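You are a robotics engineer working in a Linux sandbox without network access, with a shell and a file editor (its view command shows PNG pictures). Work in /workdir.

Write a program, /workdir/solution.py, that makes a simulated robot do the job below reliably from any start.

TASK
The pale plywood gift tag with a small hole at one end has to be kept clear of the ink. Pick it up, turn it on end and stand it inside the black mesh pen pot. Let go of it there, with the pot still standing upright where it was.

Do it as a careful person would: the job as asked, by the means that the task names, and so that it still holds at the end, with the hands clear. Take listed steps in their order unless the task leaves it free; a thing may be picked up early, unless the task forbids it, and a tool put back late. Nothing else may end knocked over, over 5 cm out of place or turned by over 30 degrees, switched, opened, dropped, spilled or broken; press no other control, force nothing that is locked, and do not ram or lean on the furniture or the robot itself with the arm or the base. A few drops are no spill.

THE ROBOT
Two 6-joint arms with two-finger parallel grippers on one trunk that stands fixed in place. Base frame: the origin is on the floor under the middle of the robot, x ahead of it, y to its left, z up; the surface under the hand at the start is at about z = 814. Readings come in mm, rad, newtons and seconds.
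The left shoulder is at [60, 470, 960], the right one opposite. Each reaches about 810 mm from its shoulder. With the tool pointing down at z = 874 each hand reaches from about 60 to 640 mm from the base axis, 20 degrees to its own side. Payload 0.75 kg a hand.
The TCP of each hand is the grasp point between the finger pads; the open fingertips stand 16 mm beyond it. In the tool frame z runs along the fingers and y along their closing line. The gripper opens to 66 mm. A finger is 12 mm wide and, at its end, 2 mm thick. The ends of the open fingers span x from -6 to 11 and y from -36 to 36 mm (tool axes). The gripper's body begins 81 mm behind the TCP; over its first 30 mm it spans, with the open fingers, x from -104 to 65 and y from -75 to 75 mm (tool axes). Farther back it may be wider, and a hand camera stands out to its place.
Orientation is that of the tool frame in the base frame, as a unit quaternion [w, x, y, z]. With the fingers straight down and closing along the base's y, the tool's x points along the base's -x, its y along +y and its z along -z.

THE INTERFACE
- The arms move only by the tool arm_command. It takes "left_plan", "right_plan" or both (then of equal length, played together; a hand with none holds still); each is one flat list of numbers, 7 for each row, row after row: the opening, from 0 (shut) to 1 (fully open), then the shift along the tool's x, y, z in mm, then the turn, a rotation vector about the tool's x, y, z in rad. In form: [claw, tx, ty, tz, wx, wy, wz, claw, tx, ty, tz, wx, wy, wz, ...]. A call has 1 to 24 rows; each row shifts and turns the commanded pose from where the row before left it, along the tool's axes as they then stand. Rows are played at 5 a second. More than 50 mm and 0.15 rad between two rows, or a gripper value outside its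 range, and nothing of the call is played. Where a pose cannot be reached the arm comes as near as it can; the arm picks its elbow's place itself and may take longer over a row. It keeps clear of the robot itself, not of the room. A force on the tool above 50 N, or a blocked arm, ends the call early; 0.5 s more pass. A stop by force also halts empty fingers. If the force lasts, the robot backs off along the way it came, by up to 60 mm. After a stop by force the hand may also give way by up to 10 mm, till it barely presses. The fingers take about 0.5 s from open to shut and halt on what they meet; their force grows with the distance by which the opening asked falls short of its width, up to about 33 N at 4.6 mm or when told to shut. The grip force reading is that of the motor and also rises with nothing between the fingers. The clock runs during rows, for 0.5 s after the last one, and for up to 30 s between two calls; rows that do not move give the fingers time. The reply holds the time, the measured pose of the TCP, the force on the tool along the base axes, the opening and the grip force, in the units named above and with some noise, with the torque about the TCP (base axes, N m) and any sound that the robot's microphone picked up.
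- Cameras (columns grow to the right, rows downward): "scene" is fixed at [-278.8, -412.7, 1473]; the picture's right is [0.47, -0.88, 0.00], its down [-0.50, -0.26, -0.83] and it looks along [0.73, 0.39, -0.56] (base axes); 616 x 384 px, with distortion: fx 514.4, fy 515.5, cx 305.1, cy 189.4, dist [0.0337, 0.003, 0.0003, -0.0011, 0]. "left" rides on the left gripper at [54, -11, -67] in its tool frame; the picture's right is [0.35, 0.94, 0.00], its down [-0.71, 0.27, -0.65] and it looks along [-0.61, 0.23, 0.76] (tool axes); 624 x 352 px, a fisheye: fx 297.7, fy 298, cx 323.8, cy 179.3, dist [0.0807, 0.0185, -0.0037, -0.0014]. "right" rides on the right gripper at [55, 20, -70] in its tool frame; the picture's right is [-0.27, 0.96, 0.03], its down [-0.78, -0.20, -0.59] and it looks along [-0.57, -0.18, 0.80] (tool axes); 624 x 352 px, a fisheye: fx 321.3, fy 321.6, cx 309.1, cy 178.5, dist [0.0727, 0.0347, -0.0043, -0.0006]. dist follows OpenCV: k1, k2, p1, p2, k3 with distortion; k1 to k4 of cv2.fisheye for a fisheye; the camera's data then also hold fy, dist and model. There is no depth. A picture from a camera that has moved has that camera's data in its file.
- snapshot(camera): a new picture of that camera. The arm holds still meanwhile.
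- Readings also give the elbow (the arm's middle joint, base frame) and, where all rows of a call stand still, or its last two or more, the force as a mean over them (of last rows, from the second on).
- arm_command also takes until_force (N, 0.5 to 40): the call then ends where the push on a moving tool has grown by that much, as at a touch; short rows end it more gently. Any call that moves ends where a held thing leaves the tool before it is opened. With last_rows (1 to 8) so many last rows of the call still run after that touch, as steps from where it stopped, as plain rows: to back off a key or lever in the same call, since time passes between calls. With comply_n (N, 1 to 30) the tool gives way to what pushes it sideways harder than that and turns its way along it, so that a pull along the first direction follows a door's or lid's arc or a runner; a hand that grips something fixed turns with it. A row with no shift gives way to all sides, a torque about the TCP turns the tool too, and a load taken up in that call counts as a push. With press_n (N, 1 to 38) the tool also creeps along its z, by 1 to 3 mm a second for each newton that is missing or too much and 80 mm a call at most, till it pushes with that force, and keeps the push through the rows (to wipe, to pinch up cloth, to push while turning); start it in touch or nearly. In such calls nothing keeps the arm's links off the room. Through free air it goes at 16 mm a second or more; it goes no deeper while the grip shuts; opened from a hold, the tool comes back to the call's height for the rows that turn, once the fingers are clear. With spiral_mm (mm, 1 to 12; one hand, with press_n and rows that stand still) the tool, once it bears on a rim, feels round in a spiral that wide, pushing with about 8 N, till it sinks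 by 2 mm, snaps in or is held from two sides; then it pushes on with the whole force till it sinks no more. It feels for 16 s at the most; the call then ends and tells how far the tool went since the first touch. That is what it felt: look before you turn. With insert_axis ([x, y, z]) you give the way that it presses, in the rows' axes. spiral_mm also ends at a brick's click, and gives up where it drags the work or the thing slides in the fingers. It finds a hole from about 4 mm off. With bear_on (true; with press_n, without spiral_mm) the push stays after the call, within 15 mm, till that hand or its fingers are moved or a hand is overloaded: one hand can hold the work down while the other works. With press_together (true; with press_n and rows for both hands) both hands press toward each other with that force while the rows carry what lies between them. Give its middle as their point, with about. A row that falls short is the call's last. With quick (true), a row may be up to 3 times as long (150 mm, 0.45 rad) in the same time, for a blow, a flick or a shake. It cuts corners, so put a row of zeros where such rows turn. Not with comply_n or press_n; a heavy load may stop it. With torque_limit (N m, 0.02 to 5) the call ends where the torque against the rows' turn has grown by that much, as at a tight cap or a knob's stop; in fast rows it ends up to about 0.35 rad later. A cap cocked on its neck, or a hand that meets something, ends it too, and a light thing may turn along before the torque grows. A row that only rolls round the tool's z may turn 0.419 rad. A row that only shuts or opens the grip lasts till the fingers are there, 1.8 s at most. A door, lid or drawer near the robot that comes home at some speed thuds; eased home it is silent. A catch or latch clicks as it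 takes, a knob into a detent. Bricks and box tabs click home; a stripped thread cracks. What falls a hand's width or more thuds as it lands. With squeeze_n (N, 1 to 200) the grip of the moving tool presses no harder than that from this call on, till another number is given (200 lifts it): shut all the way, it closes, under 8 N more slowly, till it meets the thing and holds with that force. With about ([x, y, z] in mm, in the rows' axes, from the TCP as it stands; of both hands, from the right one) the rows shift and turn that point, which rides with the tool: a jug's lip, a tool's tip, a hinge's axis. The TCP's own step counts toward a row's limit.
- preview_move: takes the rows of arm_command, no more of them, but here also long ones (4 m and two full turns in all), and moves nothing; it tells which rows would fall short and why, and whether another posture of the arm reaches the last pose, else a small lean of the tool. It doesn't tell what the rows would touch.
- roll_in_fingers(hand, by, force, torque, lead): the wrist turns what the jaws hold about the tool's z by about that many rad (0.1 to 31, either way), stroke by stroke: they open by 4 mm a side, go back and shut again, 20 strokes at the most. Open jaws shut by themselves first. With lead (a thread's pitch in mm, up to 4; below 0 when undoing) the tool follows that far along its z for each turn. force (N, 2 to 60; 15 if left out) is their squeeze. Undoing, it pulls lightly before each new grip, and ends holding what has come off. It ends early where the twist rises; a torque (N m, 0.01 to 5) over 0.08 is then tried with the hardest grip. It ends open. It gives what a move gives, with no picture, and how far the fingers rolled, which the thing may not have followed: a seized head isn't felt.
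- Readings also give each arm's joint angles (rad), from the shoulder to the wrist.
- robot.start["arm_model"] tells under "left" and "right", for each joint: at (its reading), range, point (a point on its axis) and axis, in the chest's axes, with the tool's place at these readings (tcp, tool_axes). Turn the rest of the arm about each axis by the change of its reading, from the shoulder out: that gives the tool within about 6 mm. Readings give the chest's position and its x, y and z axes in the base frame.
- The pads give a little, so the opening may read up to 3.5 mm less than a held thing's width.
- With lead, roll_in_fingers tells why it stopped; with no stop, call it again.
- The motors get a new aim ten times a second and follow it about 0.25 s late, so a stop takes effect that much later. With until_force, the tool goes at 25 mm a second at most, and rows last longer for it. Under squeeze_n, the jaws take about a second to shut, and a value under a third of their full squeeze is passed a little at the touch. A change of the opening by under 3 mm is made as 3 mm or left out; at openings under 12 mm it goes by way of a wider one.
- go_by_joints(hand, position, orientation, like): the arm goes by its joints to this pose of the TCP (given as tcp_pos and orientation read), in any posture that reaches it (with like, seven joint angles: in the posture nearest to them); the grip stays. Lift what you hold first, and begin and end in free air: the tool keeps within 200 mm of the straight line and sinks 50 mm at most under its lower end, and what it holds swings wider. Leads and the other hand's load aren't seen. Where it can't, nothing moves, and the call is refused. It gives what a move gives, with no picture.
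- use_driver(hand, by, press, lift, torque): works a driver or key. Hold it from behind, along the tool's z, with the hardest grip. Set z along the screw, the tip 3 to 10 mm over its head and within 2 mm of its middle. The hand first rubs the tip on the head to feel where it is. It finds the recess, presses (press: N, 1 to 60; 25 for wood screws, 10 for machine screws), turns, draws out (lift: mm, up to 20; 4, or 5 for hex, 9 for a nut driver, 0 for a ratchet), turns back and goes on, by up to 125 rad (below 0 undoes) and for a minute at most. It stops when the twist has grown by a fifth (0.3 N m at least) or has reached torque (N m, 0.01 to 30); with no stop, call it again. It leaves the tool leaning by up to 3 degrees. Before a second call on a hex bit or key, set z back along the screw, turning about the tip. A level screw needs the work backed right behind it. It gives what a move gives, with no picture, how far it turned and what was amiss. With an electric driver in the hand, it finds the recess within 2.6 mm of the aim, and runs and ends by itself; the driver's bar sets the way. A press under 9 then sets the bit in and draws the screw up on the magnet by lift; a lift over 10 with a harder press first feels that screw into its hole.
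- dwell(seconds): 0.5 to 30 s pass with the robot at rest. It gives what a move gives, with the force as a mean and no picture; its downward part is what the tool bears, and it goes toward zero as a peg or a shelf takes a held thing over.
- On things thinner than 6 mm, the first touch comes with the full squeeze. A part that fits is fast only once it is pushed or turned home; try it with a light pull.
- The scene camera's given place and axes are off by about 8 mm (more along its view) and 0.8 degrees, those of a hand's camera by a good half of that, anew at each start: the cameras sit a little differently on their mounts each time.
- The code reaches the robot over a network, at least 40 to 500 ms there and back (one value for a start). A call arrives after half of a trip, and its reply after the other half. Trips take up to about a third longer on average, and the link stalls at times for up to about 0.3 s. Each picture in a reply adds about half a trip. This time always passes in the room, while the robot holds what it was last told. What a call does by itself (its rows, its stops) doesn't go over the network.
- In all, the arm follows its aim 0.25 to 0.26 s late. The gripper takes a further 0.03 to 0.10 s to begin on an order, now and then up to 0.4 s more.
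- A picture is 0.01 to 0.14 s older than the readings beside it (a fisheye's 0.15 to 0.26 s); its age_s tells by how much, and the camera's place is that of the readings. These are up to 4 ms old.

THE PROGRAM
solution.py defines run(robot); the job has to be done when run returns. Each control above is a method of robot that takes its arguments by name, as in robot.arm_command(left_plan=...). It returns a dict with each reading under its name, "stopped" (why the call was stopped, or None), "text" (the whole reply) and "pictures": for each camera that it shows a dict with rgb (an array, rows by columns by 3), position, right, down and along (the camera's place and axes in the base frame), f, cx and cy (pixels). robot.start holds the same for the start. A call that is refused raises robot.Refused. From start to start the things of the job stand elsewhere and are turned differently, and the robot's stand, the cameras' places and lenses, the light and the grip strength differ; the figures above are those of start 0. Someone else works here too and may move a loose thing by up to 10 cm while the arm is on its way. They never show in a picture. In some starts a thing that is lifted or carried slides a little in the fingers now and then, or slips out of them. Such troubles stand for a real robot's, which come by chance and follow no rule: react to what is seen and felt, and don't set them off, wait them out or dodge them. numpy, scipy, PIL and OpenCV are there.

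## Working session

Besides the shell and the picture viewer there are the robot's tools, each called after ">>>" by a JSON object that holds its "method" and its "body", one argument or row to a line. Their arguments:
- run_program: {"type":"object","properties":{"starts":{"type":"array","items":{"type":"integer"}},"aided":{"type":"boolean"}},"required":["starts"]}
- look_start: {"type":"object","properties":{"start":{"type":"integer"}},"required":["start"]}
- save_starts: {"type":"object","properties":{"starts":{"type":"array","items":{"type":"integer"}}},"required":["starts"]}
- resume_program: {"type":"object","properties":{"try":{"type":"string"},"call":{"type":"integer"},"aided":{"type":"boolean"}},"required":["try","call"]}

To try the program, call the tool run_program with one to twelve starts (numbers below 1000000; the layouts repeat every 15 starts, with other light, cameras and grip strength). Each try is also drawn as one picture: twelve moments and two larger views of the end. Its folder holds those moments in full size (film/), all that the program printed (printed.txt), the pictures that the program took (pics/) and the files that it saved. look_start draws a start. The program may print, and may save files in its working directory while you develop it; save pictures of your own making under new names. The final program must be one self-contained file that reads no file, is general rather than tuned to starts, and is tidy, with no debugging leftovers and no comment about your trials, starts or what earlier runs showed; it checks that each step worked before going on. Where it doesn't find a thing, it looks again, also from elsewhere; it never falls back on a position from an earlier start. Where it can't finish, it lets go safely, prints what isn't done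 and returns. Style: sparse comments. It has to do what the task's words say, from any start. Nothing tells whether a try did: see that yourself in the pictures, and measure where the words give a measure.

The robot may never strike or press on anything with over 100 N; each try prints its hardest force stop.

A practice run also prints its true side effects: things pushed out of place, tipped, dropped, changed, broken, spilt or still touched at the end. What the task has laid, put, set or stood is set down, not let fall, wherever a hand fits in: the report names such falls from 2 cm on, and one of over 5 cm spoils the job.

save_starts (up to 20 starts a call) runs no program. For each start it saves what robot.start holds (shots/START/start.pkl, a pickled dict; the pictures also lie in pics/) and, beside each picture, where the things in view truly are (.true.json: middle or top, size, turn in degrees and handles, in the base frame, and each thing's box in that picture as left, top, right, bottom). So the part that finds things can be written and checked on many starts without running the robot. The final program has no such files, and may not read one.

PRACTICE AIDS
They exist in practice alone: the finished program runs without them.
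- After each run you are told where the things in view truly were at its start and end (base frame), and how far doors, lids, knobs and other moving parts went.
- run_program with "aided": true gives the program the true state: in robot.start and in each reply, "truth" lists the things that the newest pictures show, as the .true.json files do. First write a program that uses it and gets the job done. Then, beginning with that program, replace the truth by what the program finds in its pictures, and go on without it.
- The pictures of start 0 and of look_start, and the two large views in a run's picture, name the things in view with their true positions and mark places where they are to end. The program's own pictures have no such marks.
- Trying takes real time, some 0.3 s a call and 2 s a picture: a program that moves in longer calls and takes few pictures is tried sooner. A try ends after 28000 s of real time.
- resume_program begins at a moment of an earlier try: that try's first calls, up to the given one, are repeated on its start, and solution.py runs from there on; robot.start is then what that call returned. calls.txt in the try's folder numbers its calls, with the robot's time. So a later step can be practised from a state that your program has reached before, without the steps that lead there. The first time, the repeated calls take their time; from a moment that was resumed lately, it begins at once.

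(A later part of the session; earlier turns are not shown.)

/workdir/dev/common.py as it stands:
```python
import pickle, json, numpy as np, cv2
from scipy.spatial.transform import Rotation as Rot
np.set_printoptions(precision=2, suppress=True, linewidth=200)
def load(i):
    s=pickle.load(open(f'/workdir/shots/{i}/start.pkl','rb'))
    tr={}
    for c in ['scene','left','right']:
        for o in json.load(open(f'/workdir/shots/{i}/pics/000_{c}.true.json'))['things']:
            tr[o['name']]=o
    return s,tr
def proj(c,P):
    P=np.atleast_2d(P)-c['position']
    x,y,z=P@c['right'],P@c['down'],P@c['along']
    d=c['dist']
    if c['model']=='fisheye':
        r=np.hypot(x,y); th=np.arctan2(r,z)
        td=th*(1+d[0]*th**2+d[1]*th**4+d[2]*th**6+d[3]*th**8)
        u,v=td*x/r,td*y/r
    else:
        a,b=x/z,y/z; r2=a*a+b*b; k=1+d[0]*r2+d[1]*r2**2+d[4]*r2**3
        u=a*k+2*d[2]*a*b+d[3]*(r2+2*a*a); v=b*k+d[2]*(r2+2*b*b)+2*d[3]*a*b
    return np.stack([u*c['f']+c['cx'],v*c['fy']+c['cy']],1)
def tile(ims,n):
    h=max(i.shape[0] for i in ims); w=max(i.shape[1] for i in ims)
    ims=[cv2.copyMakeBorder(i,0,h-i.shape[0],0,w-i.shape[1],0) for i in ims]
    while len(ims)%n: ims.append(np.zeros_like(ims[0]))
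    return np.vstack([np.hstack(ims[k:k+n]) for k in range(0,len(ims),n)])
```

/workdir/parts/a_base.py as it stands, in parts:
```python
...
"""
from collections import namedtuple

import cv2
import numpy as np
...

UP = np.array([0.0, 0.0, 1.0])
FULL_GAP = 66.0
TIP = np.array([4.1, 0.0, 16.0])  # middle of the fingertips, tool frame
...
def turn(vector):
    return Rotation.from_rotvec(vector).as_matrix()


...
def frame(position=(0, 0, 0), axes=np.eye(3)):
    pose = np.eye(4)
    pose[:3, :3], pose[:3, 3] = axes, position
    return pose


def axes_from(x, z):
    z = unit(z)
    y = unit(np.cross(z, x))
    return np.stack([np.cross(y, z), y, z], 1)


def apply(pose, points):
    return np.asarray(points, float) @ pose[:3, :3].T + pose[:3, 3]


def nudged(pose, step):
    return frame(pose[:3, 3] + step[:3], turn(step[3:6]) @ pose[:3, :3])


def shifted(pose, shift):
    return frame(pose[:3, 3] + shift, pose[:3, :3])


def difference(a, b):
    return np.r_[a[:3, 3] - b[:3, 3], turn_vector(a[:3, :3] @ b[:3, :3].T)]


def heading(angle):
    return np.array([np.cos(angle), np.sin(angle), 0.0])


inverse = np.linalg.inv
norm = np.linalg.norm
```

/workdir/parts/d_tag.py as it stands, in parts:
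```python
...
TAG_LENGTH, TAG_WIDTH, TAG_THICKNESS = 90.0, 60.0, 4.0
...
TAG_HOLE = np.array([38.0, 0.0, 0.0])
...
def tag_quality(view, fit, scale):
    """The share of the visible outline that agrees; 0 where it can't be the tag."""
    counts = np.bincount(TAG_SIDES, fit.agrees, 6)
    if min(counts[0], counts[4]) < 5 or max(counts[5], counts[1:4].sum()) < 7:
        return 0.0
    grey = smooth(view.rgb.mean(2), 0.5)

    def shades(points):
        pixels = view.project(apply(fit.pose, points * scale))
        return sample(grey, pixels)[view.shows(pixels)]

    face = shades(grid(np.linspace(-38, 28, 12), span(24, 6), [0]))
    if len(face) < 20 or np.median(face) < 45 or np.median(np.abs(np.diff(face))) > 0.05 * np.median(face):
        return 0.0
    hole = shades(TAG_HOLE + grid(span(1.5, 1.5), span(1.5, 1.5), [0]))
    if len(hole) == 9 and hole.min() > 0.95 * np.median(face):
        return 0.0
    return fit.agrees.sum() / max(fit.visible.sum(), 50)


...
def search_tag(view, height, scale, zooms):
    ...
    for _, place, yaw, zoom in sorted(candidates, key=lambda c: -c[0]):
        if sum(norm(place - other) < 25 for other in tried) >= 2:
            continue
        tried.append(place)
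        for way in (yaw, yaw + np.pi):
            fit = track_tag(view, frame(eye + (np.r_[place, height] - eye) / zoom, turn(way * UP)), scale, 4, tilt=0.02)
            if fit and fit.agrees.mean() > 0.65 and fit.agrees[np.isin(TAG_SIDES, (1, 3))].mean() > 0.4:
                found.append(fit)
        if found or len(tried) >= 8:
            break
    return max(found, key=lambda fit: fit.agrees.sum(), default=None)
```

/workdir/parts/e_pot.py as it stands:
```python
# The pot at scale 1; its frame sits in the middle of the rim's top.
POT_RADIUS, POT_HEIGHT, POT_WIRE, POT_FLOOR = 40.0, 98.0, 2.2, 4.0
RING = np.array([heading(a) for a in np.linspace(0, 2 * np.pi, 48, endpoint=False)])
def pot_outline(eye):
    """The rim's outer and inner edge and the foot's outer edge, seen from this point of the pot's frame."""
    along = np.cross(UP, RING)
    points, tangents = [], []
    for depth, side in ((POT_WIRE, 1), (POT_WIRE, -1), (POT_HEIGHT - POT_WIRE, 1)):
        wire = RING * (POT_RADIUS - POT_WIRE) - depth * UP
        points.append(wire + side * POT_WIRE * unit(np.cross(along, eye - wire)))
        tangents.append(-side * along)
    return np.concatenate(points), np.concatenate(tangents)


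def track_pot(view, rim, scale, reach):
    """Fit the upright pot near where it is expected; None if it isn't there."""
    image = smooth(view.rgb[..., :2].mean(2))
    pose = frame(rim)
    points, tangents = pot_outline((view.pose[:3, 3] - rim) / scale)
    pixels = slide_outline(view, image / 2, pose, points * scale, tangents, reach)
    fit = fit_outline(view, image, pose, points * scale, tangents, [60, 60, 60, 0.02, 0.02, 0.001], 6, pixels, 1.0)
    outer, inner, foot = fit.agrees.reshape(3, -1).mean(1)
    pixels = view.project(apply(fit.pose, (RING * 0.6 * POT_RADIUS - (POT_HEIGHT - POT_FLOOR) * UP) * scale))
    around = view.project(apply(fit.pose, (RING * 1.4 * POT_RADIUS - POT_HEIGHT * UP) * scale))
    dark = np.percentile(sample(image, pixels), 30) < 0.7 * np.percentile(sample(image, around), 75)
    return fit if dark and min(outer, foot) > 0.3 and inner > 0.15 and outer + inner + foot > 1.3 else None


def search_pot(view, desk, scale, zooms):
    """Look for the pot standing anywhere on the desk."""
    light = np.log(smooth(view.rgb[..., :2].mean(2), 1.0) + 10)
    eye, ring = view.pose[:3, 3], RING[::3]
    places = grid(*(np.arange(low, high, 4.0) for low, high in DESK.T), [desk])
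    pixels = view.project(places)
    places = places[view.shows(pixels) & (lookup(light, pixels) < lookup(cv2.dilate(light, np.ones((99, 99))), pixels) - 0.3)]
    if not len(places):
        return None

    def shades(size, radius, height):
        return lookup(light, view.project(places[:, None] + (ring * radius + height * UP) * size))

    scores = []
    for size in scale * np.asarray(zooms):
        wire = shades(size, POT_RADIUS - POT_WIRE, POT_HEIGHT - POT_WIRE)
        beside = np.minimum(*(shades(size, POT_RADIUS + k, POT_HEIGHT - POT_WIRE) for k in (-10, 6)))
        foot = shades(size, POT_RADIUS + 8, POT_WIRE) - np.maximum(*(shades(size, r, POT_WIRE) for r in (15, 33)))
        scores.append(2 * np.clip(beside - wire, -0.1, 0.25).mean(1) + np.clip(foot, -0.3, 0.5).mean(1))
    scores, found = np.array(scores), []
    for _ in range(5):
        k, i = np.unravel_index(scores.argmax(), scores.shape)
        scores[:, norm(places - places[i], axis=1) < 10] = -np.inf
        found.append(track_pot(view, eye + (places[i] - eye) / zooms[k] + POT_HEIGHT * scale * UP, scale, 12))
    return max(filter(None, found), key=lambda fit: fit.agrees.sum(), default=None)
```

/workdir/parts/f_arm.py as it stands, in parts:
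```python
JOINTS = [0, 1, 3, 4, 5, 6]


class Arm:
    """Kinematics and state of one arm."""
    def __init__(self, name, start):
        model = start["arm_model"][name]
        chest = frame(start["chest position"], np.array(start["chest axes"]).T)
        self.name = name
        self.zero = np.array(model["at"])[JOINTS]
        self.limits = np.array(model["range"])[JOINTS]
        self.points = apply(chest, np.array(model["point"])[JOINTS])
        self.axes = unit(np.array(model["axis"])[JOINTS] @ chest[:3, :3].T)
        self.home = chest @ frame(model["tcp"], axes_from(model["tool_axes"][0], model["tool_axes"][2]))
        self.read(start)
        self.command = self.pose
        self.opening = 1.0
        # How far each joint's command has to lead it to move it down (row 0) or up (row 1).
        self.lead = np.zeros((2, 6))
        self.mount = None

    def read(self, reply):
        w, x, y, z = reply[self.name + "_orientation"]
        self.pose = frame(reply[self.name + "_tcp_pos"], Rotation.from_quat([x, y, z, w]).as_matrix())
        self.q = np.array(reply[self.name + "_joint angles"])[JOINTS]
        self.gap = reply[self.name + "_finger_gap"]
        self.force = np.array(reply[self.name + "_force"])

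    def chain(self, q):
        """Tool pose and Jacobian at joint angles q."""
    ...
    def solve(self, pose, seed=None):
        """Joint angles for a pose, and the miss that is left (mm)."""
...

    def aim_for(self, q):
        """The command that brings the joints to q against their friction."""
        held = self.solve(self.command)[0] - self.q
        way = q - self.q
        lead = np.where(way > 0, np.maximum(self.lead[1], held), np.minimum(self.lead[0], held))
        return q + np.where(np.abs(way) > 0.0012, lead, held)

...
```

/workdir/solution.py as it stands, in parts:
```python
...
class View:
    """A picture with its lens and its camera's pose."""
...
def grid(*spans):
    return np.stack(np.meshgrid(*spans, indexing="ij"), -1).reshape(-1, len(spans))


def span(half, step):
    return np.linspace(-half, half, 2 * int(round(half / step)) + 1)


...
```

```bash
cd /workdir/parts && python3 - <<'EOF'
s=open('e_pot.py').read()
a=s.index('POT_RADIUS, POT_HEIGHT'); b=s.index('def track_pot')
s=s[:a]+'''POT_RADIUS, POT_BORE, POT_HEIGHT, POT_FLOOR = 40.4, 37.5, 96.5, 3.0
POT_RIM, POT_FOOT = 5.0, 9.0
RING = np.array([heading(a) for a in np.linspace(0, 2 * np.pi, 48, endpoint=False)])


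def pot_outline(eye):
    """The rim's outer and inner edge and the foot's outer edge, seen from this point of the pot's frame."""
    along = np.cross(UP, RING)
    bands = ((POT_RADIUS, 0, POT_RIM, 1), (POT_BORE, 0, POT_RIM, -1), (POT_RADIUS - 0.5, POT_HEIGHT - POT_FOOT, POT_HEIGHT, 1))
    points, tangents = [], []
    for radius, top, bottom, side in bands:
        outward = side * np.cross(along, eye - radius * RING + top * UP)
        points.append(radius * RING - np.where(outward[:, 2:] > 0, top, bottom) * UP)
        tangents.append(-side * along)
    return np.concatenate(points), np.concatenate(tangents)


'''+s[b:]
s=s.replace('shades(size, POT_RADIUS - POT_WIRE, POT_HEIGHT - POT_WIRE)','shades(size, POT_RADIUS - 1.5, POT_HEIGHT - POT_RIM / 2)').replace('POT_HEIGHT - POT_WIRE','POT_HEIGHT - POT_RIM / 2').replace('POT_RADIUS + 8, POT_WIRE','POT_RADIUS + 10, POT_FLOOR').replace('POT_WIRE','POT_FLOOR')
open('e_pot.py','w').write(s)
s=open('d_tag.py').read()
s=s.replace('''    hole = shades(TAG_HOLE + grid(span(1.5, 1.5), span(1.5, 1.5), [0]))
    if len(hole) == 9 and hole.min() > 0.95 * np.median(face):
''','''    cross = np.array([[1, 0, 0], [-1, 0, 0], [0, 1, 0], [0, -1, 0]])
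    hole, around = shades(TAG_HOLE + 0.7 * cross), shades(TAG_HOLE + 4.8 * cross)
    if len(around) == len(hole) == 4 and hole.min() > 0.92 * min(around.min(), np.median(face)):
''').replace("if found or len(tried) >= 8:","if any(fit.agrees.mean() > 0.97 for fit in found) or len(tried) >= 8:")
open('d_tag.py','w').write(s)
s=open('f_arm.py').read()
s=s.replace('''        # How far each joint's command has to lead it to move it down (row 0) or up (row 1).
        self.lead = np.zeros((2, 6))
        self.mount = None
''','''        self.mount, self.mount_quality = None, 0.0
        # Friction: the lead of each joint's command when it last moved, the way it went, and its dead band.
        self.lead, self.way = np.zeros(6), np.zeros(6)
        self.band = np.radians([0.3, 1.9, 0.4, 0.25, 0.25, 0.25])
''').replace("        self.read(start)\n","        self.shoulder = self.points[1]\n        self.read(start)\n")
s=s[:s.index('    def aim_for')]+'''    def postures(self, pose):
        """The joint angles that reach a pose well clear of the limits and of full stretch."""
        out = apply(pose, [0, 0, -WRIST]) - self.shoulder
        if norm(out) > 598 or norm(out[:2]) < 190:
            return []
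        bend = 2 * np.arccos(norm(out) / 606)
        swing = np.arctan2(out[1], out[0]) * np.sign(self.axes[0, 2])
        arm = [swing, 1.373 - np.arcsin(out[2] / norm(out)) - bend / 2, bend + 0.196]
        straight, jacobian = self.chain(np.r_[arm, 0, 0, 0])
        roll, pitch = jacobian[3:, 3], jacobian[3:, 4]
        basis = np.stack([roll, pitch, np.cross(roll, pitch)], 1)
        m = basis.T @ pose[:3, :3] @ straight[:3, :3].T @ basis
        found = []
        for k in (1, -1):
            wrist = np.arctan2(k * m[1, 0], -k * m[2, 0]), k * np.arccos(np.clip(m[0, 0], -1, 1)), np.arctan2(k * m[0, 1], k * m[0, 2])
            q = np.r_[arm, wrist]
            if (q > self.limits[:, 0] + 0.15).all() and (q < self.limits[:, 1] - 0.15).all() and abs(q[4]) > 0.25:
                found.append(q)
        return found

    def leads(self, step, held):
        """How far the command has to lead each joint for it to make this step."""
        way = np.sign(step)
        low, high = (self.lead + (k - self.way) / 2 * self.band for k in (-1, 1))
        return np.where(np.abs(step) > 0.001, np.where(way > 0, high, low), np.clip(held, low, high))

    def held(self):
        return self.solve(self.command)[0] - self.q

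    def learn(self, before, step):
        """Update the friction figures after a free move from the joint angles before, whose last step is given."""
        held, moved = self.held(), self.q - before
        for j in range(6):
            way = np.sign(step[j] if abs(step[j]) > 0.001 else moved[j])
            change = (held[j] - self.lead[j]) * way
            if abs(moved[j]) > 0.001:
                if way == -self.way[j] and np.abs(moved).max() < 0.15 and change > 0:
                    self.band[j] = change
                self.lead[j], self.way[j] = held[j], way
            elif way == self.way[j] and change > 0:
                self.lead[j] = held[j]
            elif way == -self.way[j]:
                self.band[j] = max(self.band[j], change)


'''
s=s.replace("JOINTS = [0, 1, 3, 4, 5, 6]\n","JOINTS = [0, 1, 3, 4, 5, 6]\nWRIST = 200.0\nREST = np.array([0.25, -0.1, 1.44, 0, 1.7, 0])\n")
open('f_arm.py','w').write(s)
EOF
cat > g_belief.py <<'EOF'
class Belief:
    """Kalman filter over the desk's height, the two things, and the errors of arms and cameras."""

    OFFSETS = {"left": slice(0, 6), "right": slice(6, 12)}
    CAMERA = {"left": slice(12, 15), "right": slice(15, 18), "scene": slice(18, 24)}
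    PLACE = {"tag": slice(24, 28), "pot": slice(28, 32)}  # x, y, height over the desk, yaw
    SCALE = {"tag": 32, "pot": 33}
    DESK = 34
    LOOSE = np.array([300, 300, 1.5, 3.0])

    def __init__(self, arms, scene):
        self.arms, self.scene = arms, scene
        self.x = np.r_[np.zeros(32), 1.0, 1.0, 765.0]
        joints = np.radians([1.0, 0.6, 0.7, 2.5, 2.0, 2.0])
        spread = np.r_[joints, joints, [0.005] * 6, [7] * 3, [0.009] * 3, self.LOOSE, self.LOOSE, 0.07, 0.07, 50]
        self.covariance = np.diag(spread**2)
        self.known = set()

    @property
    def desk(self):
        return self.x[self.DESK]

    def spread(self, index):
        return np.sqrt(self.covariance[index, index])

    def scale(self, thing):
        return self.x[self.SCALE[thing]]

    def offsets(self, arm):
        return self.x[self.OFFSETS[arm.name]]

    def joints(self, arm):
        return arm.q + self.offsets(arm)

    def tool(self, arm):
        return arm.chain(self.joints(arm))[0]

    def camera(self, name, x=None):
        x = self.x if x is None else x
        if name == "scene":
            return nudged(self.scene, x[self.CAMERA[name]])
        arm = self.arms[name]
        return arm.chain(arm.q + x[self.OFFSETS[name]])[0] @ frame(axes=turn(x[self.CAMERA[name]])) @ arm.mount

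    def pose(self, thing, x=None):
        x = self.x if x is None else x
        place = x[self.PLACE[thing]]
        top = x[self.DESK] + x[self.SCALE[thing]] * (TAG_THICKNESS if thing == "tag" else POT_HEIGHT)
        return frame(place[:3] + top * UP, turn(place[3] * UP))

    def update(self, thing, view, fit):
        """Take in a fit, as the same place or as a new one; False if it is neither."""
        scale = self.scale(thing)
        lever = np.eye(6)
        lever[:3, 3:] = np.cross(np.eye(3), fit.pose[:3, 3] - view.pose[:3, 3]).T
        noise = 4 * fit.covariance + lever @ np.diag([0.9] * 3 + [0.004] * 3) ** 2 @ lever.T
        sight = 0.005 * (fit.pose[:3, 3] - view.pose[:3, 3])
        noise[:3, :3] += np.outer(sight, sight)
        size = 6 if thing == "tag" else 3
        weight = inverse(np.linalg.cholesky(noise[:size, :size]))

        def misfit(x):
            seen = inverse(self.camera(view.name, x)) @ self.pose(thing, x)
            seen[:3, 3] *= scale / x[self.SCALE[thing]]
            return weight @ difference(view.pose @ seen, fit.pose)[:size]

        for moved in (False, True) if thing in self.known else (True,):
            x, covariance, place = self.x.copy(), self.covariance.copy(), self.PLACE[thing]
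            if moved:
                x[place] = *fit.pose[:2, 3], 0, np.arctan2(fit.pose[1, 0], fit.pose[0, 0])
                covariance[place, :] = covariance[:, place] = 0
                covariance[place, place] = np.diag(self.LOOSE**2)
            root = np.linalg.cholesky(covariance)
            solved = least_squares(lambda u: np.r_[u, misfit(x + root @ u)], np.zeros(len(x)), method="lm", xtol=1e-3)
            if 2 * solved.cost < (40 if moved else 22):
                self.x = x + root @ solved.x
                self.covariance = root @ inverse(solved.jac.T @ solved.jac) @ root.T
                self.known.add(thing)
                view.pose = self.camera(view.name)
                return True
        return False


EOF
cat > h_plan.py <<'EOF'
def box_points(box):
    return grid(*(np.linspace(low, high, max(2, int((high - low) / 25) + 2)) for low, high in np.transpose(box)))


def box_distance(points, box):
    outside = np.maximum(box[0] - points, points - box[1])
    return norm(np.maximum(outside, 0), axis=-1) + np.minimum(outside.max(-1), 0)


# Rail, camera, bracket and wrist of a hand, tool frame; the robot's own deck, base frame.
BODY = np.array([
    [[-35, -77, -108], [45, 77, -66]],
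    [[30, -35, -100], [68, 35, -55]],
    [[-112, -32, -145], [-30, 32, -86]],
    [[-36, -36, -235], [36, 36, -108]],
], float)
DECK = np.array([[-200, -610, 785], [174, 610, 838]], float)
BODY_POINTS = np.concatenate([box_points(box) for box in BODY])
FINGER_POINTS = np.array([
    [x, side * (35 + 0.45 * back), 16 - back]
    for back in range(0, 90, 12) for x in (-1 - 0.36 * back, 4, 9 + 0.2 * back) for side in (-1, 1)
])
HAND_POINTS = np.concatenate([BODY_POINTS, FINGER_POINTS])

Plan = namedtuple("Plan", "giver taker grasp grasp_joints upright giver_joints pinch")


def hands_apart(a, b):
    """Least distance between one hand's body and the other hand."""
    return min(box_distance(apply(inverse(p) @ q, HAND_POINTS), box).min() for p, q in ((a, b), (b, a)) for box in BODY)


def shortfall(value, wanted):
    return max(0.0, 1 - value / wanted) ** 2


def awkwardness(q):
    return 6 * shortfall(q[2] - 0.5, 0.45) + 3 * shortfall(abs(q[4]) - 0.2, 0.5) + 0.3 * max(0, abs(q[3]) - 1.2)


class Planner:
    """Chooses hands and postures. The upright tag's frame sits in its middle, with z up and y across its faces."""

    def __init__(self, belief):
        self.belief = belief

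    def other(self, arm):
        return self.belief.arms["right" if arm.name == "left" else "left"]

    def pot_distance(self, points):
        if "pot" not in self.belief.known:
            return np.inf
        local = points - self.belief.pose("pot")[:3, 3]
        outside = np.stack([norm(local[:, :2], axis=1) - POT_RADIUS * self.belief.scale("pot"), local[:, 2]], 1)
        return (norm(np.maximum(outside, 0), axis=1) + np.minimum(outside.max(1), 0)).min()

    def room(self, tool):
        """Least distance of a hand from the pot, the deck and the low things on the desk."""
        points = apply(tool, HAND_POINTS)
        over_desk = points[:len(BODY_POINTS), 2].min() - self.belief.desk - 22
        return min(over_desk, self.pot_distance(points), box_distance(points, DECK).min() - 5)

    def route(self, arm, goal, lowest):
        """Joint waypoints to a posture, raised as far as it takes to pass everything."""
        start, other = self.belief.joints(arm), self.belief.tool(self.other(arm))

        def room(q):
            tool = arm.chain(q)[0]
            return min(self.room(tool), hands_apart(tool, other), apply(tool, TIP)[2] - self.belief.desk - lowest + 30)

        wanted = min(30, room(start) - 3, room(goal) - 3)
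        rise = np.array([0, -1.0, 0, 0, 0, 0])
        routes = [[goal]] + [[(start + goal) / 2 + k * rise, goal] for k in (0.1, 0.2)]
        routes += [[start + k * rise, goal + k * rise, goal] for k in (0.12, 0.25, 0.4)]
        routes += [[start + k * rise, np.r_[REST[:3], (start + goal)[3:] / 2], goal + k * rise, goal] for k in (0, 0.25)]
        best, most = None, -np.inf
        for stops in routes:
            least = min(room(q) for a, b in zip([start] + stops, stops) for q in np.linspace(a, b, 14))
            if least > most:
                best, most = stops, least
            if least >= wanted:
                break
        return best

    def lookout(self, arm, target, distances, slopes, bearings, other):
        """A posture whose camera sees the target between the fingertips; earlier choices are preferred."""
        eye = arm.mount[:3, 3]
        sight = axes_from([1, 0, 0], TIP + [14, 0, 0] - eye)
        best, least = None, np.inf
        for i, j, k in np.ndindex(len(distances), len(slopes), len(bearings)):
            along = np.cos(slopes[j]) * heading(bearings[k]) - np.sin(slopes[j]) * UP
            axes = axes_from(-UP, along) @ sight.T
            tool = frame(target - distances[i] * along - axes @ eye, axes)
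            for q in arm.postures(tool) if i + j + k < least else []:
                room = min(self.room(tool), hands_apart(tool, other))
                cost = i + j + k + awkwardness(q) + abs(q[3]) + 8 * shortfall(room, 60)
                if room > 25 and cost < least:
                    best, least = arm.solve(tool, q)[0], cost
        return best

    def grasps(self):
        """Ways to take the lying tag by its long edges: (cost, arm, tool in the tag's frame, joints)."""
        tag, thickness = self.belief.pose("tag"), TAG_THICKNESS * self.belief.scale("tag")
        found = []
        for way, lean, along in grid([1, -1], np.radians(span(36, 6)), [0, -18, 14]):
            axes = axes_from([way, 0, 0], -UP) @ turn([0, -lean, 0])
            grasp = frame([along, 0, -thickness] - axes @ (TIP + [5 * np.sign(lean), 0, 0]), axes)
            room = self.room(tag @ grasp)
            for arm in self.belief.arms.values() if room > 2 else []:
                if not arm.postures(shifted(tag @ grasp, 70 * UP)):
                    continue
                for q in arm.postures(tag @ grasp):
                    cost = awkwardness(q) + abs(q[3]) / 2 + 8 * lean**2 + 12 * shortfall(room, 28) + abs(along) / 10
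                    found.append((cost, arm, grasp, q))
        return sorted(found, key=lambda option: option[0])

    def pinch(self, lean):
        """The second hand's tool in the upright tag's frame."""
        axes = axes_from([-1, 0, 0], -UP) @ turn([0, -lean, 0])
        return frame(TAG_LENGTH / 2 * self.belief.scale("tag") * UP + 23 * axes[:, 2] - axes @ TIP, axes)

    def over_pot(self, arm, pinch):
        """The best heading for lowering the tag into the pot: (cost, its pose over the rim, joints)."""
        rim, half = self.belief.pose("pot")[:3, 3], TAG_LENGTH / 2 * self.belief.scale("tag")
        best = (np.inf, None, None)
        for twist in span(0.75, 0.25):
            above = frame(rim + (half + 30) * UP, turn((bearing(rim - arm.shoulder) + twist) * UP))
            inside = shifted(above, -(POT_HEIGHT * self.belief.scale("pot") + 30) * UP) @ pinch
            room = box_distance(apply(inside, BODY_POINTS), DECK).min()
            for high, low in zip(arm.postures(above @ pinch)[:1], arm.postures(inside)[:1]):
                cost = max(awkwardness(high), awkwardness(low)) + abs(twist) + 8 * shortfall(room, 35)
                if room > 8 and cost < best[0]:
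                    best = (cost, above, high)
        return best

    def pinches(self, taker):
        found = [(self.over_pot(taker, self.pinch(lean))[0] + 4 * lean**2, self.pinch(lean)) for lean in np.radians(range(-8, 49, 8))]
        return sorted((option for option in found if option[0] < np.inf), key=lambda option: option[0])[:3]

    def handover(self, giver, grasp, grasp_joints, pinches, limit):
        """Where the hands meet: (cost, upright frame in the tag's frame, giver's joints, pinch)."""
        taker, lying = self.other(giver), self.belief.pose("tag")[:3, 3]
        best = (limit, None, None, None)
        for end, face in grid([-1, 1], [1, -1]):
            middle = [0, 0, -TAG_THICKNESS / 2 * self.belief.scale("tag")]
            upright = frame(middle, axes_from([0, face * end, 0], [end, 0, 0]))
            hold = inverse(upright) @ grasp
            crowding = max(0, apply(hold, TIP)[2] - 6) / 3
            for pinch_cost, pinch in pinches:
                apart = hands_apart(hold, pinch)
                base = pinch_cost + crowding + 8 * shortfall(apart, 35) + 0.3 * (end > 0)
                for height, ahead, aside, twist in grid([120, 150, 180, 220], [20, -40, 80], [0, -70, 70, -140], [0, -0.3, 0.3]):
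                    cost = base + (height - 120) / 60 + abs(ahead - 20) / 70 + abs(aside) / 120 + abs(twist)
                    if apart < 10 or cost >= best[0]:
                        continue
                    place = lying + [ahead, aside * np.sign(giver.shoulder[1]), height]
                    held = frame(place, turn((bearing(place - taker.shoulder) + twist) * UP))
                    if face * held[:3, 1] @ (giver.shoulder - place) < 0:
                        continue
                    room = min(self.room(held @ hold), self.room(held @ pinch), self.pot_distance(place[None] - 45 * UP) - 30)
                    cost += 8 * shortfall(room, 40)
                    if room < 15 or cost >= best[0]:
                        continue
                    for high, low in zip(taker.postures(shifted(held @ pinch, 70 * UP))[:1], taker.postures(held @ pinch)):
                        for q in giver.postures(held @ hold):
                            total = cost + max(awkwardness(high), awkwardness(low)) + awkwardness(q)
                            total += 0.15 * np.abs(q - grasp_joints)[3:].sum()
                            if total < best[0]:
                                best = (total, upright, giver.solve(held @ hold, q)[0], pinch)
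        return best

    def plan(self):
        pinches = {arm: self.pinches(self.other(arm)) for arm in self.belief.arms.values()}
        best, least = None, np.inf
        for cost, giver, grasp, q in [option for option in self.grasps() if pinches[option[1]]][:16]:
            more, upright, giver_joints, pinch = self.handover(giver, grasp, q, pinches[giver], least - cost)
            if upright is not None:
                best, least = Plan(giver, self.other(giver), grasp, q, upright, giver_joints, pinch), cost + more
        self.cost = least
        return best


EOF
python3 - <<'EOF'
s=open('a_base.py').read()
s=s.replace('''inverse = np.linalg.inv
norm = np.linalg.norm
''','''def bearing(v):
    return np.arctan2(v[1], v[0])
''').replace("UP = np.array","inverse, norm = np.linalg.inv, np.linalg.norm\n\nUP = np.array",1)
open('a_base.py','w').write(s)
EOF
cat [a-h]_*.py > ../solution.py; cd ../dev; cat > t_plan.py <<'EOF'
from common import *
import sys,time; sys.path.insert(0,'/workdir')
from solution import *
def setup(i):
    s,tr=load(i); t=tr['plywood gift tag']; p=tr['pen pot']; sc=(t['size'][0]+t['size'][1]+p['size'][0]+p['size'][2])/328
    arms={h:Arm(h,s) for h in ('left','right')}; B=Belief(arms,View(s['pictures']['scene']).pose)
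    for h,a in arms.items(): a.mount=inverse(a.pose)@View(s['pictures'][h]).pose
    B.x[24:35]=*t['centre'][:2],0,np.radians(t['yaw']),*p['centre'][:2],0,0,sc,sc,p['foot_top_z'][0]; B.known={'tag','pot'}
    return B
def desc(P,pl):
    B=P.belief; H=pl.giver.chain(pl.giver_joints)[0]; held=H@inverse(pl.grasp)@pl.upright
    return f"{pl.giver.name} lean {np.degrees(np.arcsin(-pl.grasp[2,0])):.0f} along {apply(pl.grasp,TIP)[0]:.0f} room {P.room(B.pose('tag')@pl.grasp):.0f} q {pl.grasp_joints[2:]} -> {pl.giver_joints[1:]} xup {H[2,0]:.1f} at {(held[:3,3]-B.pose('tag')[:3,3]).round()} pinch {np.degrees(np.arcsin(pl.pinch[0,2])):.0f} apart {hands_apart(H,held@pl.pinch):.0f}"
if __name__=='__main__':
  for i in range(15):
    B=setup(i); P=Planner(B); t0=time.time(); pl=P.plan()
    if i==0:
        for a in B.arms.values():
            q=np.array([.9,.5,1.2,.6,-.8,1.1]); print(a.postures(a.chain(q)[0]))
    print(i,round(time.time()-t0,1),round(getattr(P,'cost',0),1),pl and desc(P,pl))
EOF
OMP_NUM_THREADS=1 python3 t_plan.py
```

```text
[array([ 0.9 ,  0.49,  1.2 , -2.54,  0.8 , -2.05]), array([ 0.9 ,  0.49,  1.2 ,  0.6 , -0.8 ,  1.1 ])]
[array([ 0.9 ,  0.49,  1.2 , -2.54,  0.8 , -2.05]), array([ 0.9 ,  0.49,  1.2 ,  0.6 , -0.8 ,  1.09])]
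0 0.2 8.2 right lean 12 along -5 room 35 q [ 1.28 -0.12  0.98  0.56] -> [ 0.72  1.65  0.86 -1.25 -0.58] xup -1.0 at [ 20.  70. 150.] pinch 48 apart 31
1 0.5 3.3 left lean 6 along -5 room 30 q [ 0.89  0.05  1.39 -2.64] -> [ 0.64  1.85  0.71 -1.16 -0.41] xup -1.0 at [-40. -70. 150.] pinch 16 apart 34
2 0.5 4.1 left lean 6 along -5 room 39 q [ 1.16  0.11  1.21 -1.88] -> [ 0.53  2.05  0.57 -1.19 -0.3 ] xup -1.0 at [-40. -70. 150.] pinch 32 apart 33
3 1.1 4.7 left lean 6 along -5 room 22 q [ 1.72 -0.14  0.68  1.12] -> [ 0.63  1.92  0.76 -1.23 -0.4 ] xup -1.0 at [  20. -140.  220.] pinch 16 apart 33
4 1.0 11.4 left lean 18 along -13 room 20 q [ 1.81 -0.48  0.5   1.21] -> [ 0.86  1.71 -0.   -1.31  0.  ] xup -1.0 at [  80. -140.  220.] pinch 8 apart 58
5 0.8 2.8 left lean 6 along -5 room 42 q [ 1.04 -0.05  1.03  0.48] -> [ 0.86  1.88  0.08 -1.27 -0.03] xup -1.0 at [-40. -70. 120.] pinch 8 apart 34
6 1.1 6.3 left lean 18 along 9 room 27 q [ 0.99  0.27  0.9  -0.9 ] -> [ 1.04  1.42 -0.21 -1.21  0.13] xup -1.0 at [ 20. -70. 180.] pinch 8 apart 57
7 1.9 8.5 left lean 6 along -5 room 42 q [ 1.69 -0.01  0.7   0.07] -> [ 0.64  2.    0.79 -1.31 -0.35] xup -1.0 at [ -40. -140.  180.] pinch 8 apart 34
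8 1.0 6.3 left lean 6 along 5 room 27 q [ 1.39  0.02  0.83 -0.16] -> [ 0.57  1.95  0.47 -1.11 -0.27] xup -1.0 at [ -40. -140.  220.] pinch 32 apart 33
9 1.8 inf None
10 0.5 3.9 left lean 12 along 5 room 28 q [ 0.88  0.22  1.23 -1.72] -> [ 0.95  1.54 -0.13 -1.13  0.08] xup -1.0 at [ 80. -70. 150.] pinch 8 apart 45
11 1.4 5.9 left lean -12 along 5 room 34 q [1.8  0.15 0.71 2.57] -> [ 0.48  1.91  0.9  -1.3   2.56] xup 1.0 at [ -40. -140.  220.] pinch 24 apart 28
12 2.1 6.8 left lean 6 along -5 room 42 q [ 1.94 -0.14  0.78  1.36] -> [ 0.52  2.14  1.05 -1.43 -0.42] xup -1.0 at [ -40. -140.  150.] pinch 16 apart 34
13 1.0 5.0 left lean 18 along 5 room 27 q [ 0.99  0.34  0.99 -1.29] -> [ 0.89  1.76  0.03 -1.4  -0.02] xup -1.0 at [-40. -70. 180.] pinch 8 apart 50
14 1.2 4.1 left lean 6 along 5 room 34 q [ 1.75 -0.14  0.74  1.21] -> [ 0.6   1.83  0.97 -1.24 -0.57] xup -1.0 at [  20. -140.  220.] pinch 8 apart 34
```

```bash
cd /workdir/parts && python3 - <<'EOF'
s=open('h_plan.py').read()
a=s.index('    def pinches(')
s=s[:a]+'''    def meetings(self, taker):
        """Places where the second hand could take the upright tag: (cost, the tag's pose, pinch)."""
        lying, side = self.belief.pose("tag")[:3, 3], np.sign(taker.shoulder[1])
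        pinches = [(lean, self.pinch(lean)) for lean in np.radians(range(0, 51, 10))]
        pinches = [(self.over_pot(taker, pinch)[0] + 4 * lean**2, pinch) for lean, pinch in pinches]
        pinches.sort(key=lambda option: option[0])
        found = []
        for height, ahead, aside, twist in grid([120, 150, 185, 230], [15, -40, 70, -100], [0, -60, 60, 130], [0, 0.3, 0.6, 0.9]):
            place = lying + [ahead, aside * side, height]
            held = frame(place, turn((bearing(place - taker.shoulder) + side * twist) * UP))
            from_pot = norm((place - self.belief.pose("pot")[:3, 3])[:2])
            base = (height - 120) / 50 + abs(ahead - 15) / 60 + abs(aside) / 120 + twist**2 + 6 * shortfall(from_pot, 160)
            best = (np.inf, held, None)
            for cost, pinch in pinches if self.pot_distance(place[None] - 45 * UP) > 45 else []:
                if base + cost >= best[0]:
                    break
                room = self.room(held @ pinch)
                for high, low in zip(taker.postures(shifted(held @ pinch, 70 * UP))[:1], taker.postures(held @ pinch)):
                    cost += base + max(awkwardness(high), awkwardness(low)) + 8 * shortfall(room, 40)
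                    if room > 15 and cost < best[0]:
                        best = (cost, held, pinch)
            if best[2] is not None:
                found.append(best)
        return sorted(found, key=lambda option: option[0])

    def plan(self):
        meetings = {arm: self.meetings(self.other(arm)) for arm in self.belief.arms.values()}
        middle = [0, 0, -TAG_THICKNESS / 2 * self.belief.scale("tag")]
        best, least = None, np.inf
        for grasp_cost, giver, grasp, grasp_joints in [option for option in self.grasps() if meetings[option[1]]][:24]:
            for (meeting_cost, held, pinch), end in product(meetings[giver], (-1, 1)):
                cost = grasp_cost + meeting_cost + max(0, end * apply(grasp, TIP)[0] - 6) / 3
                if cost >= least:
                    continue
                face = np.sign(held[:3, 1] @ (giver.shoulder - held[:3, 3]))
                upright = frame(middle, axes_from([0, face * end, 0], [end, 0, 0]))
                tool = held @ inverse(upright) @ grasp
                for q in giver.postures(tool):
                    total = cost + awkwardness(q) + 0.15 * np.abs(q - grasp_joints)[3:].sum()
                    if total >= least:
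                        continue
                    room, apart = self.room(tool), hands_apart(tool, held @ pinch)
                    total += 8 * shortfall(room, 40) + 8 * shortfall(apart, 40)
                    if min(room, apart) > 12 and total < least:
                        best, least = Plan(giver, self.other(giver), grasp, grasp_joints, upright, q, pinch), total
        self.cost = least
        return best


'''
s=s.replace("[along, 0, -thickness] - axes @ (TIP + [5 * np.sign(lean), 0, 0])","[along, 0, 5 * abs(np.sin(lean)) - thickness] - axes @ TIP")
s=s.replace("awkwardness(low)) + abs(twist) + 8","awkwardness(low)) + twist**2 + 8")
open('h_plan.py','w').write(s)
s=open('a_base.py').read().replace("import namedtuple\n","import namedtuple\nfrom itertools import product\n"); open('a_base.py','w').write(s)
EOF
cat [a-h]_*.py > ../solution.py; cd ../dev; OMP_NUM_THREADS=1 python3 t_plan.py | tail -15
```

```text
0 1.6 7.6 right lean 12 along 0 room 35 q [ 1.31 -0.12  0.97  0.57] -> [ 0.71  1.67 -0.91 -1.29  0.59] xup -1.0 at [ 15.  60. 155.] pinch 50 apart 32
1 0.6 3.5 left lean 6 along 0 room 27 q [ 1.12 -0.06  1.1   0.57] -> [ 0.63  2.07 -0.04 -1.23  0.02] xup -1.0 at [ 15.  -1. 125.] pinch 30 apart 34
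2 0.5 4.7 left lean 6 along 0 room 39 q [ 1.21 -0.11  1.14  1.41] -> [ 0.58  2.14  0.05 -1.25 -0.02] xup -1.0 at [-40. -60. 125.] pinch 30 apart 34
3 1.9 6.6 left lean 12 along 0 room 26 q [ 1.78 -0.32  0.61  1.33] -> [ 0.83  2.1  -0.69 -1.62  0.14] xup -1.0 at [ 16. -61. 155.] pinch 30 apart 44
4 0.8 10.6 left lean 18 along -18 room 24 q [ 1.82 -0.49  0.5   1.22] -> [ 0.86  1.99 -0.59 -1.64  0.17] xup -1.0 at [ 16. -61. 190.] pinch 20 apart 60
5 0.5 2.9 left lean 6 along 0 room 42 q [ 1.07 -0.05  1.01  0.48] -> [ 0.82  1.78  0.33 -1.16 -0.17] xup -1.0 at [ 15. -61. 155.] pinch 20 apart 34
6 0.7 4.7 left lean 18 along 0 room 27 q [ 0.93  0.26  0.93 -0.88] -> [ 0.88  1.73  0.27 -1.37 -0.15] xup -1.0 at [ 15.  -1. 189.] pinch 30 apart 51
7 0.6 4.7 left lean 6 along 0 room 42 q [ 1.71 -0.01  0.68  0.07] -> [ 0.71  2.04  0.04 -1.28 -0.02] xup -1.0 at [  16. -131.  155.] pinch 20 apart 34
8 0.5 7.0 left lean 6 along 0 room 31 q [ 1.42  0.02  0.82 -0.17] -> [ 0.68  2.19 -0.08 -1.41  0.02] xup -1.0 at [-39. -61. 155.] pinch 40 apart 32
9 0.8 9.7 left lean 24 along 0 room 19 q [ 0.81  0.37  1.11 -1.05] -> [ 0.87  1.41 -0.38 -1.18  0.31] xup -0.9 at [ 15. -60. 189.] pinch 50 apart 38
10 0.6 2.7 left lean 12 along 0 room 29 q [ 0.87  0.22  1.23 -1.73] -> [ 0.8   1.94 -0.28 -1.4   0.11] xup -1.0 at [ 16.  -1. 155.] pinch 10 apart 46
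11 0.8 6.7 left lean 12 along 0 room 24 q [ 1.79  0.14  0.72 -0.57] -> [ 0.44  2.14  1.19 -1.58 -0.53] xup -1.0 at [-100.  -60.  190.] pinch 30 apart 46
12 0.8 5.3 left lean 6 along 0 room 42 q [ 1.89  0.13  0.87 -2.04] -> [ 0.5   2.18  0.79 -1.35 -0.32] xup -1.0 at [  15. -130.  155.] pinch 30 apart 34
13 0.9 4.4 left lean 18 along 0 room 27 q [ 1.01  0.34  0.98 -1.31] -> [ 1.05  1.34  0.22 -1.15 -0.16] xup -1.0 at [  15. -131.  189.] pinch 10 apart 52
14 1.6 4.6 left lean 6 along 0 room 29 q [ 1.76 -0.14  0.73  1.22] -> [ 0.75  2.15 -0.26 -1.45  0.06] xup -1.0 at [ 71. -61. 125.] pinch 20 apart 34
```

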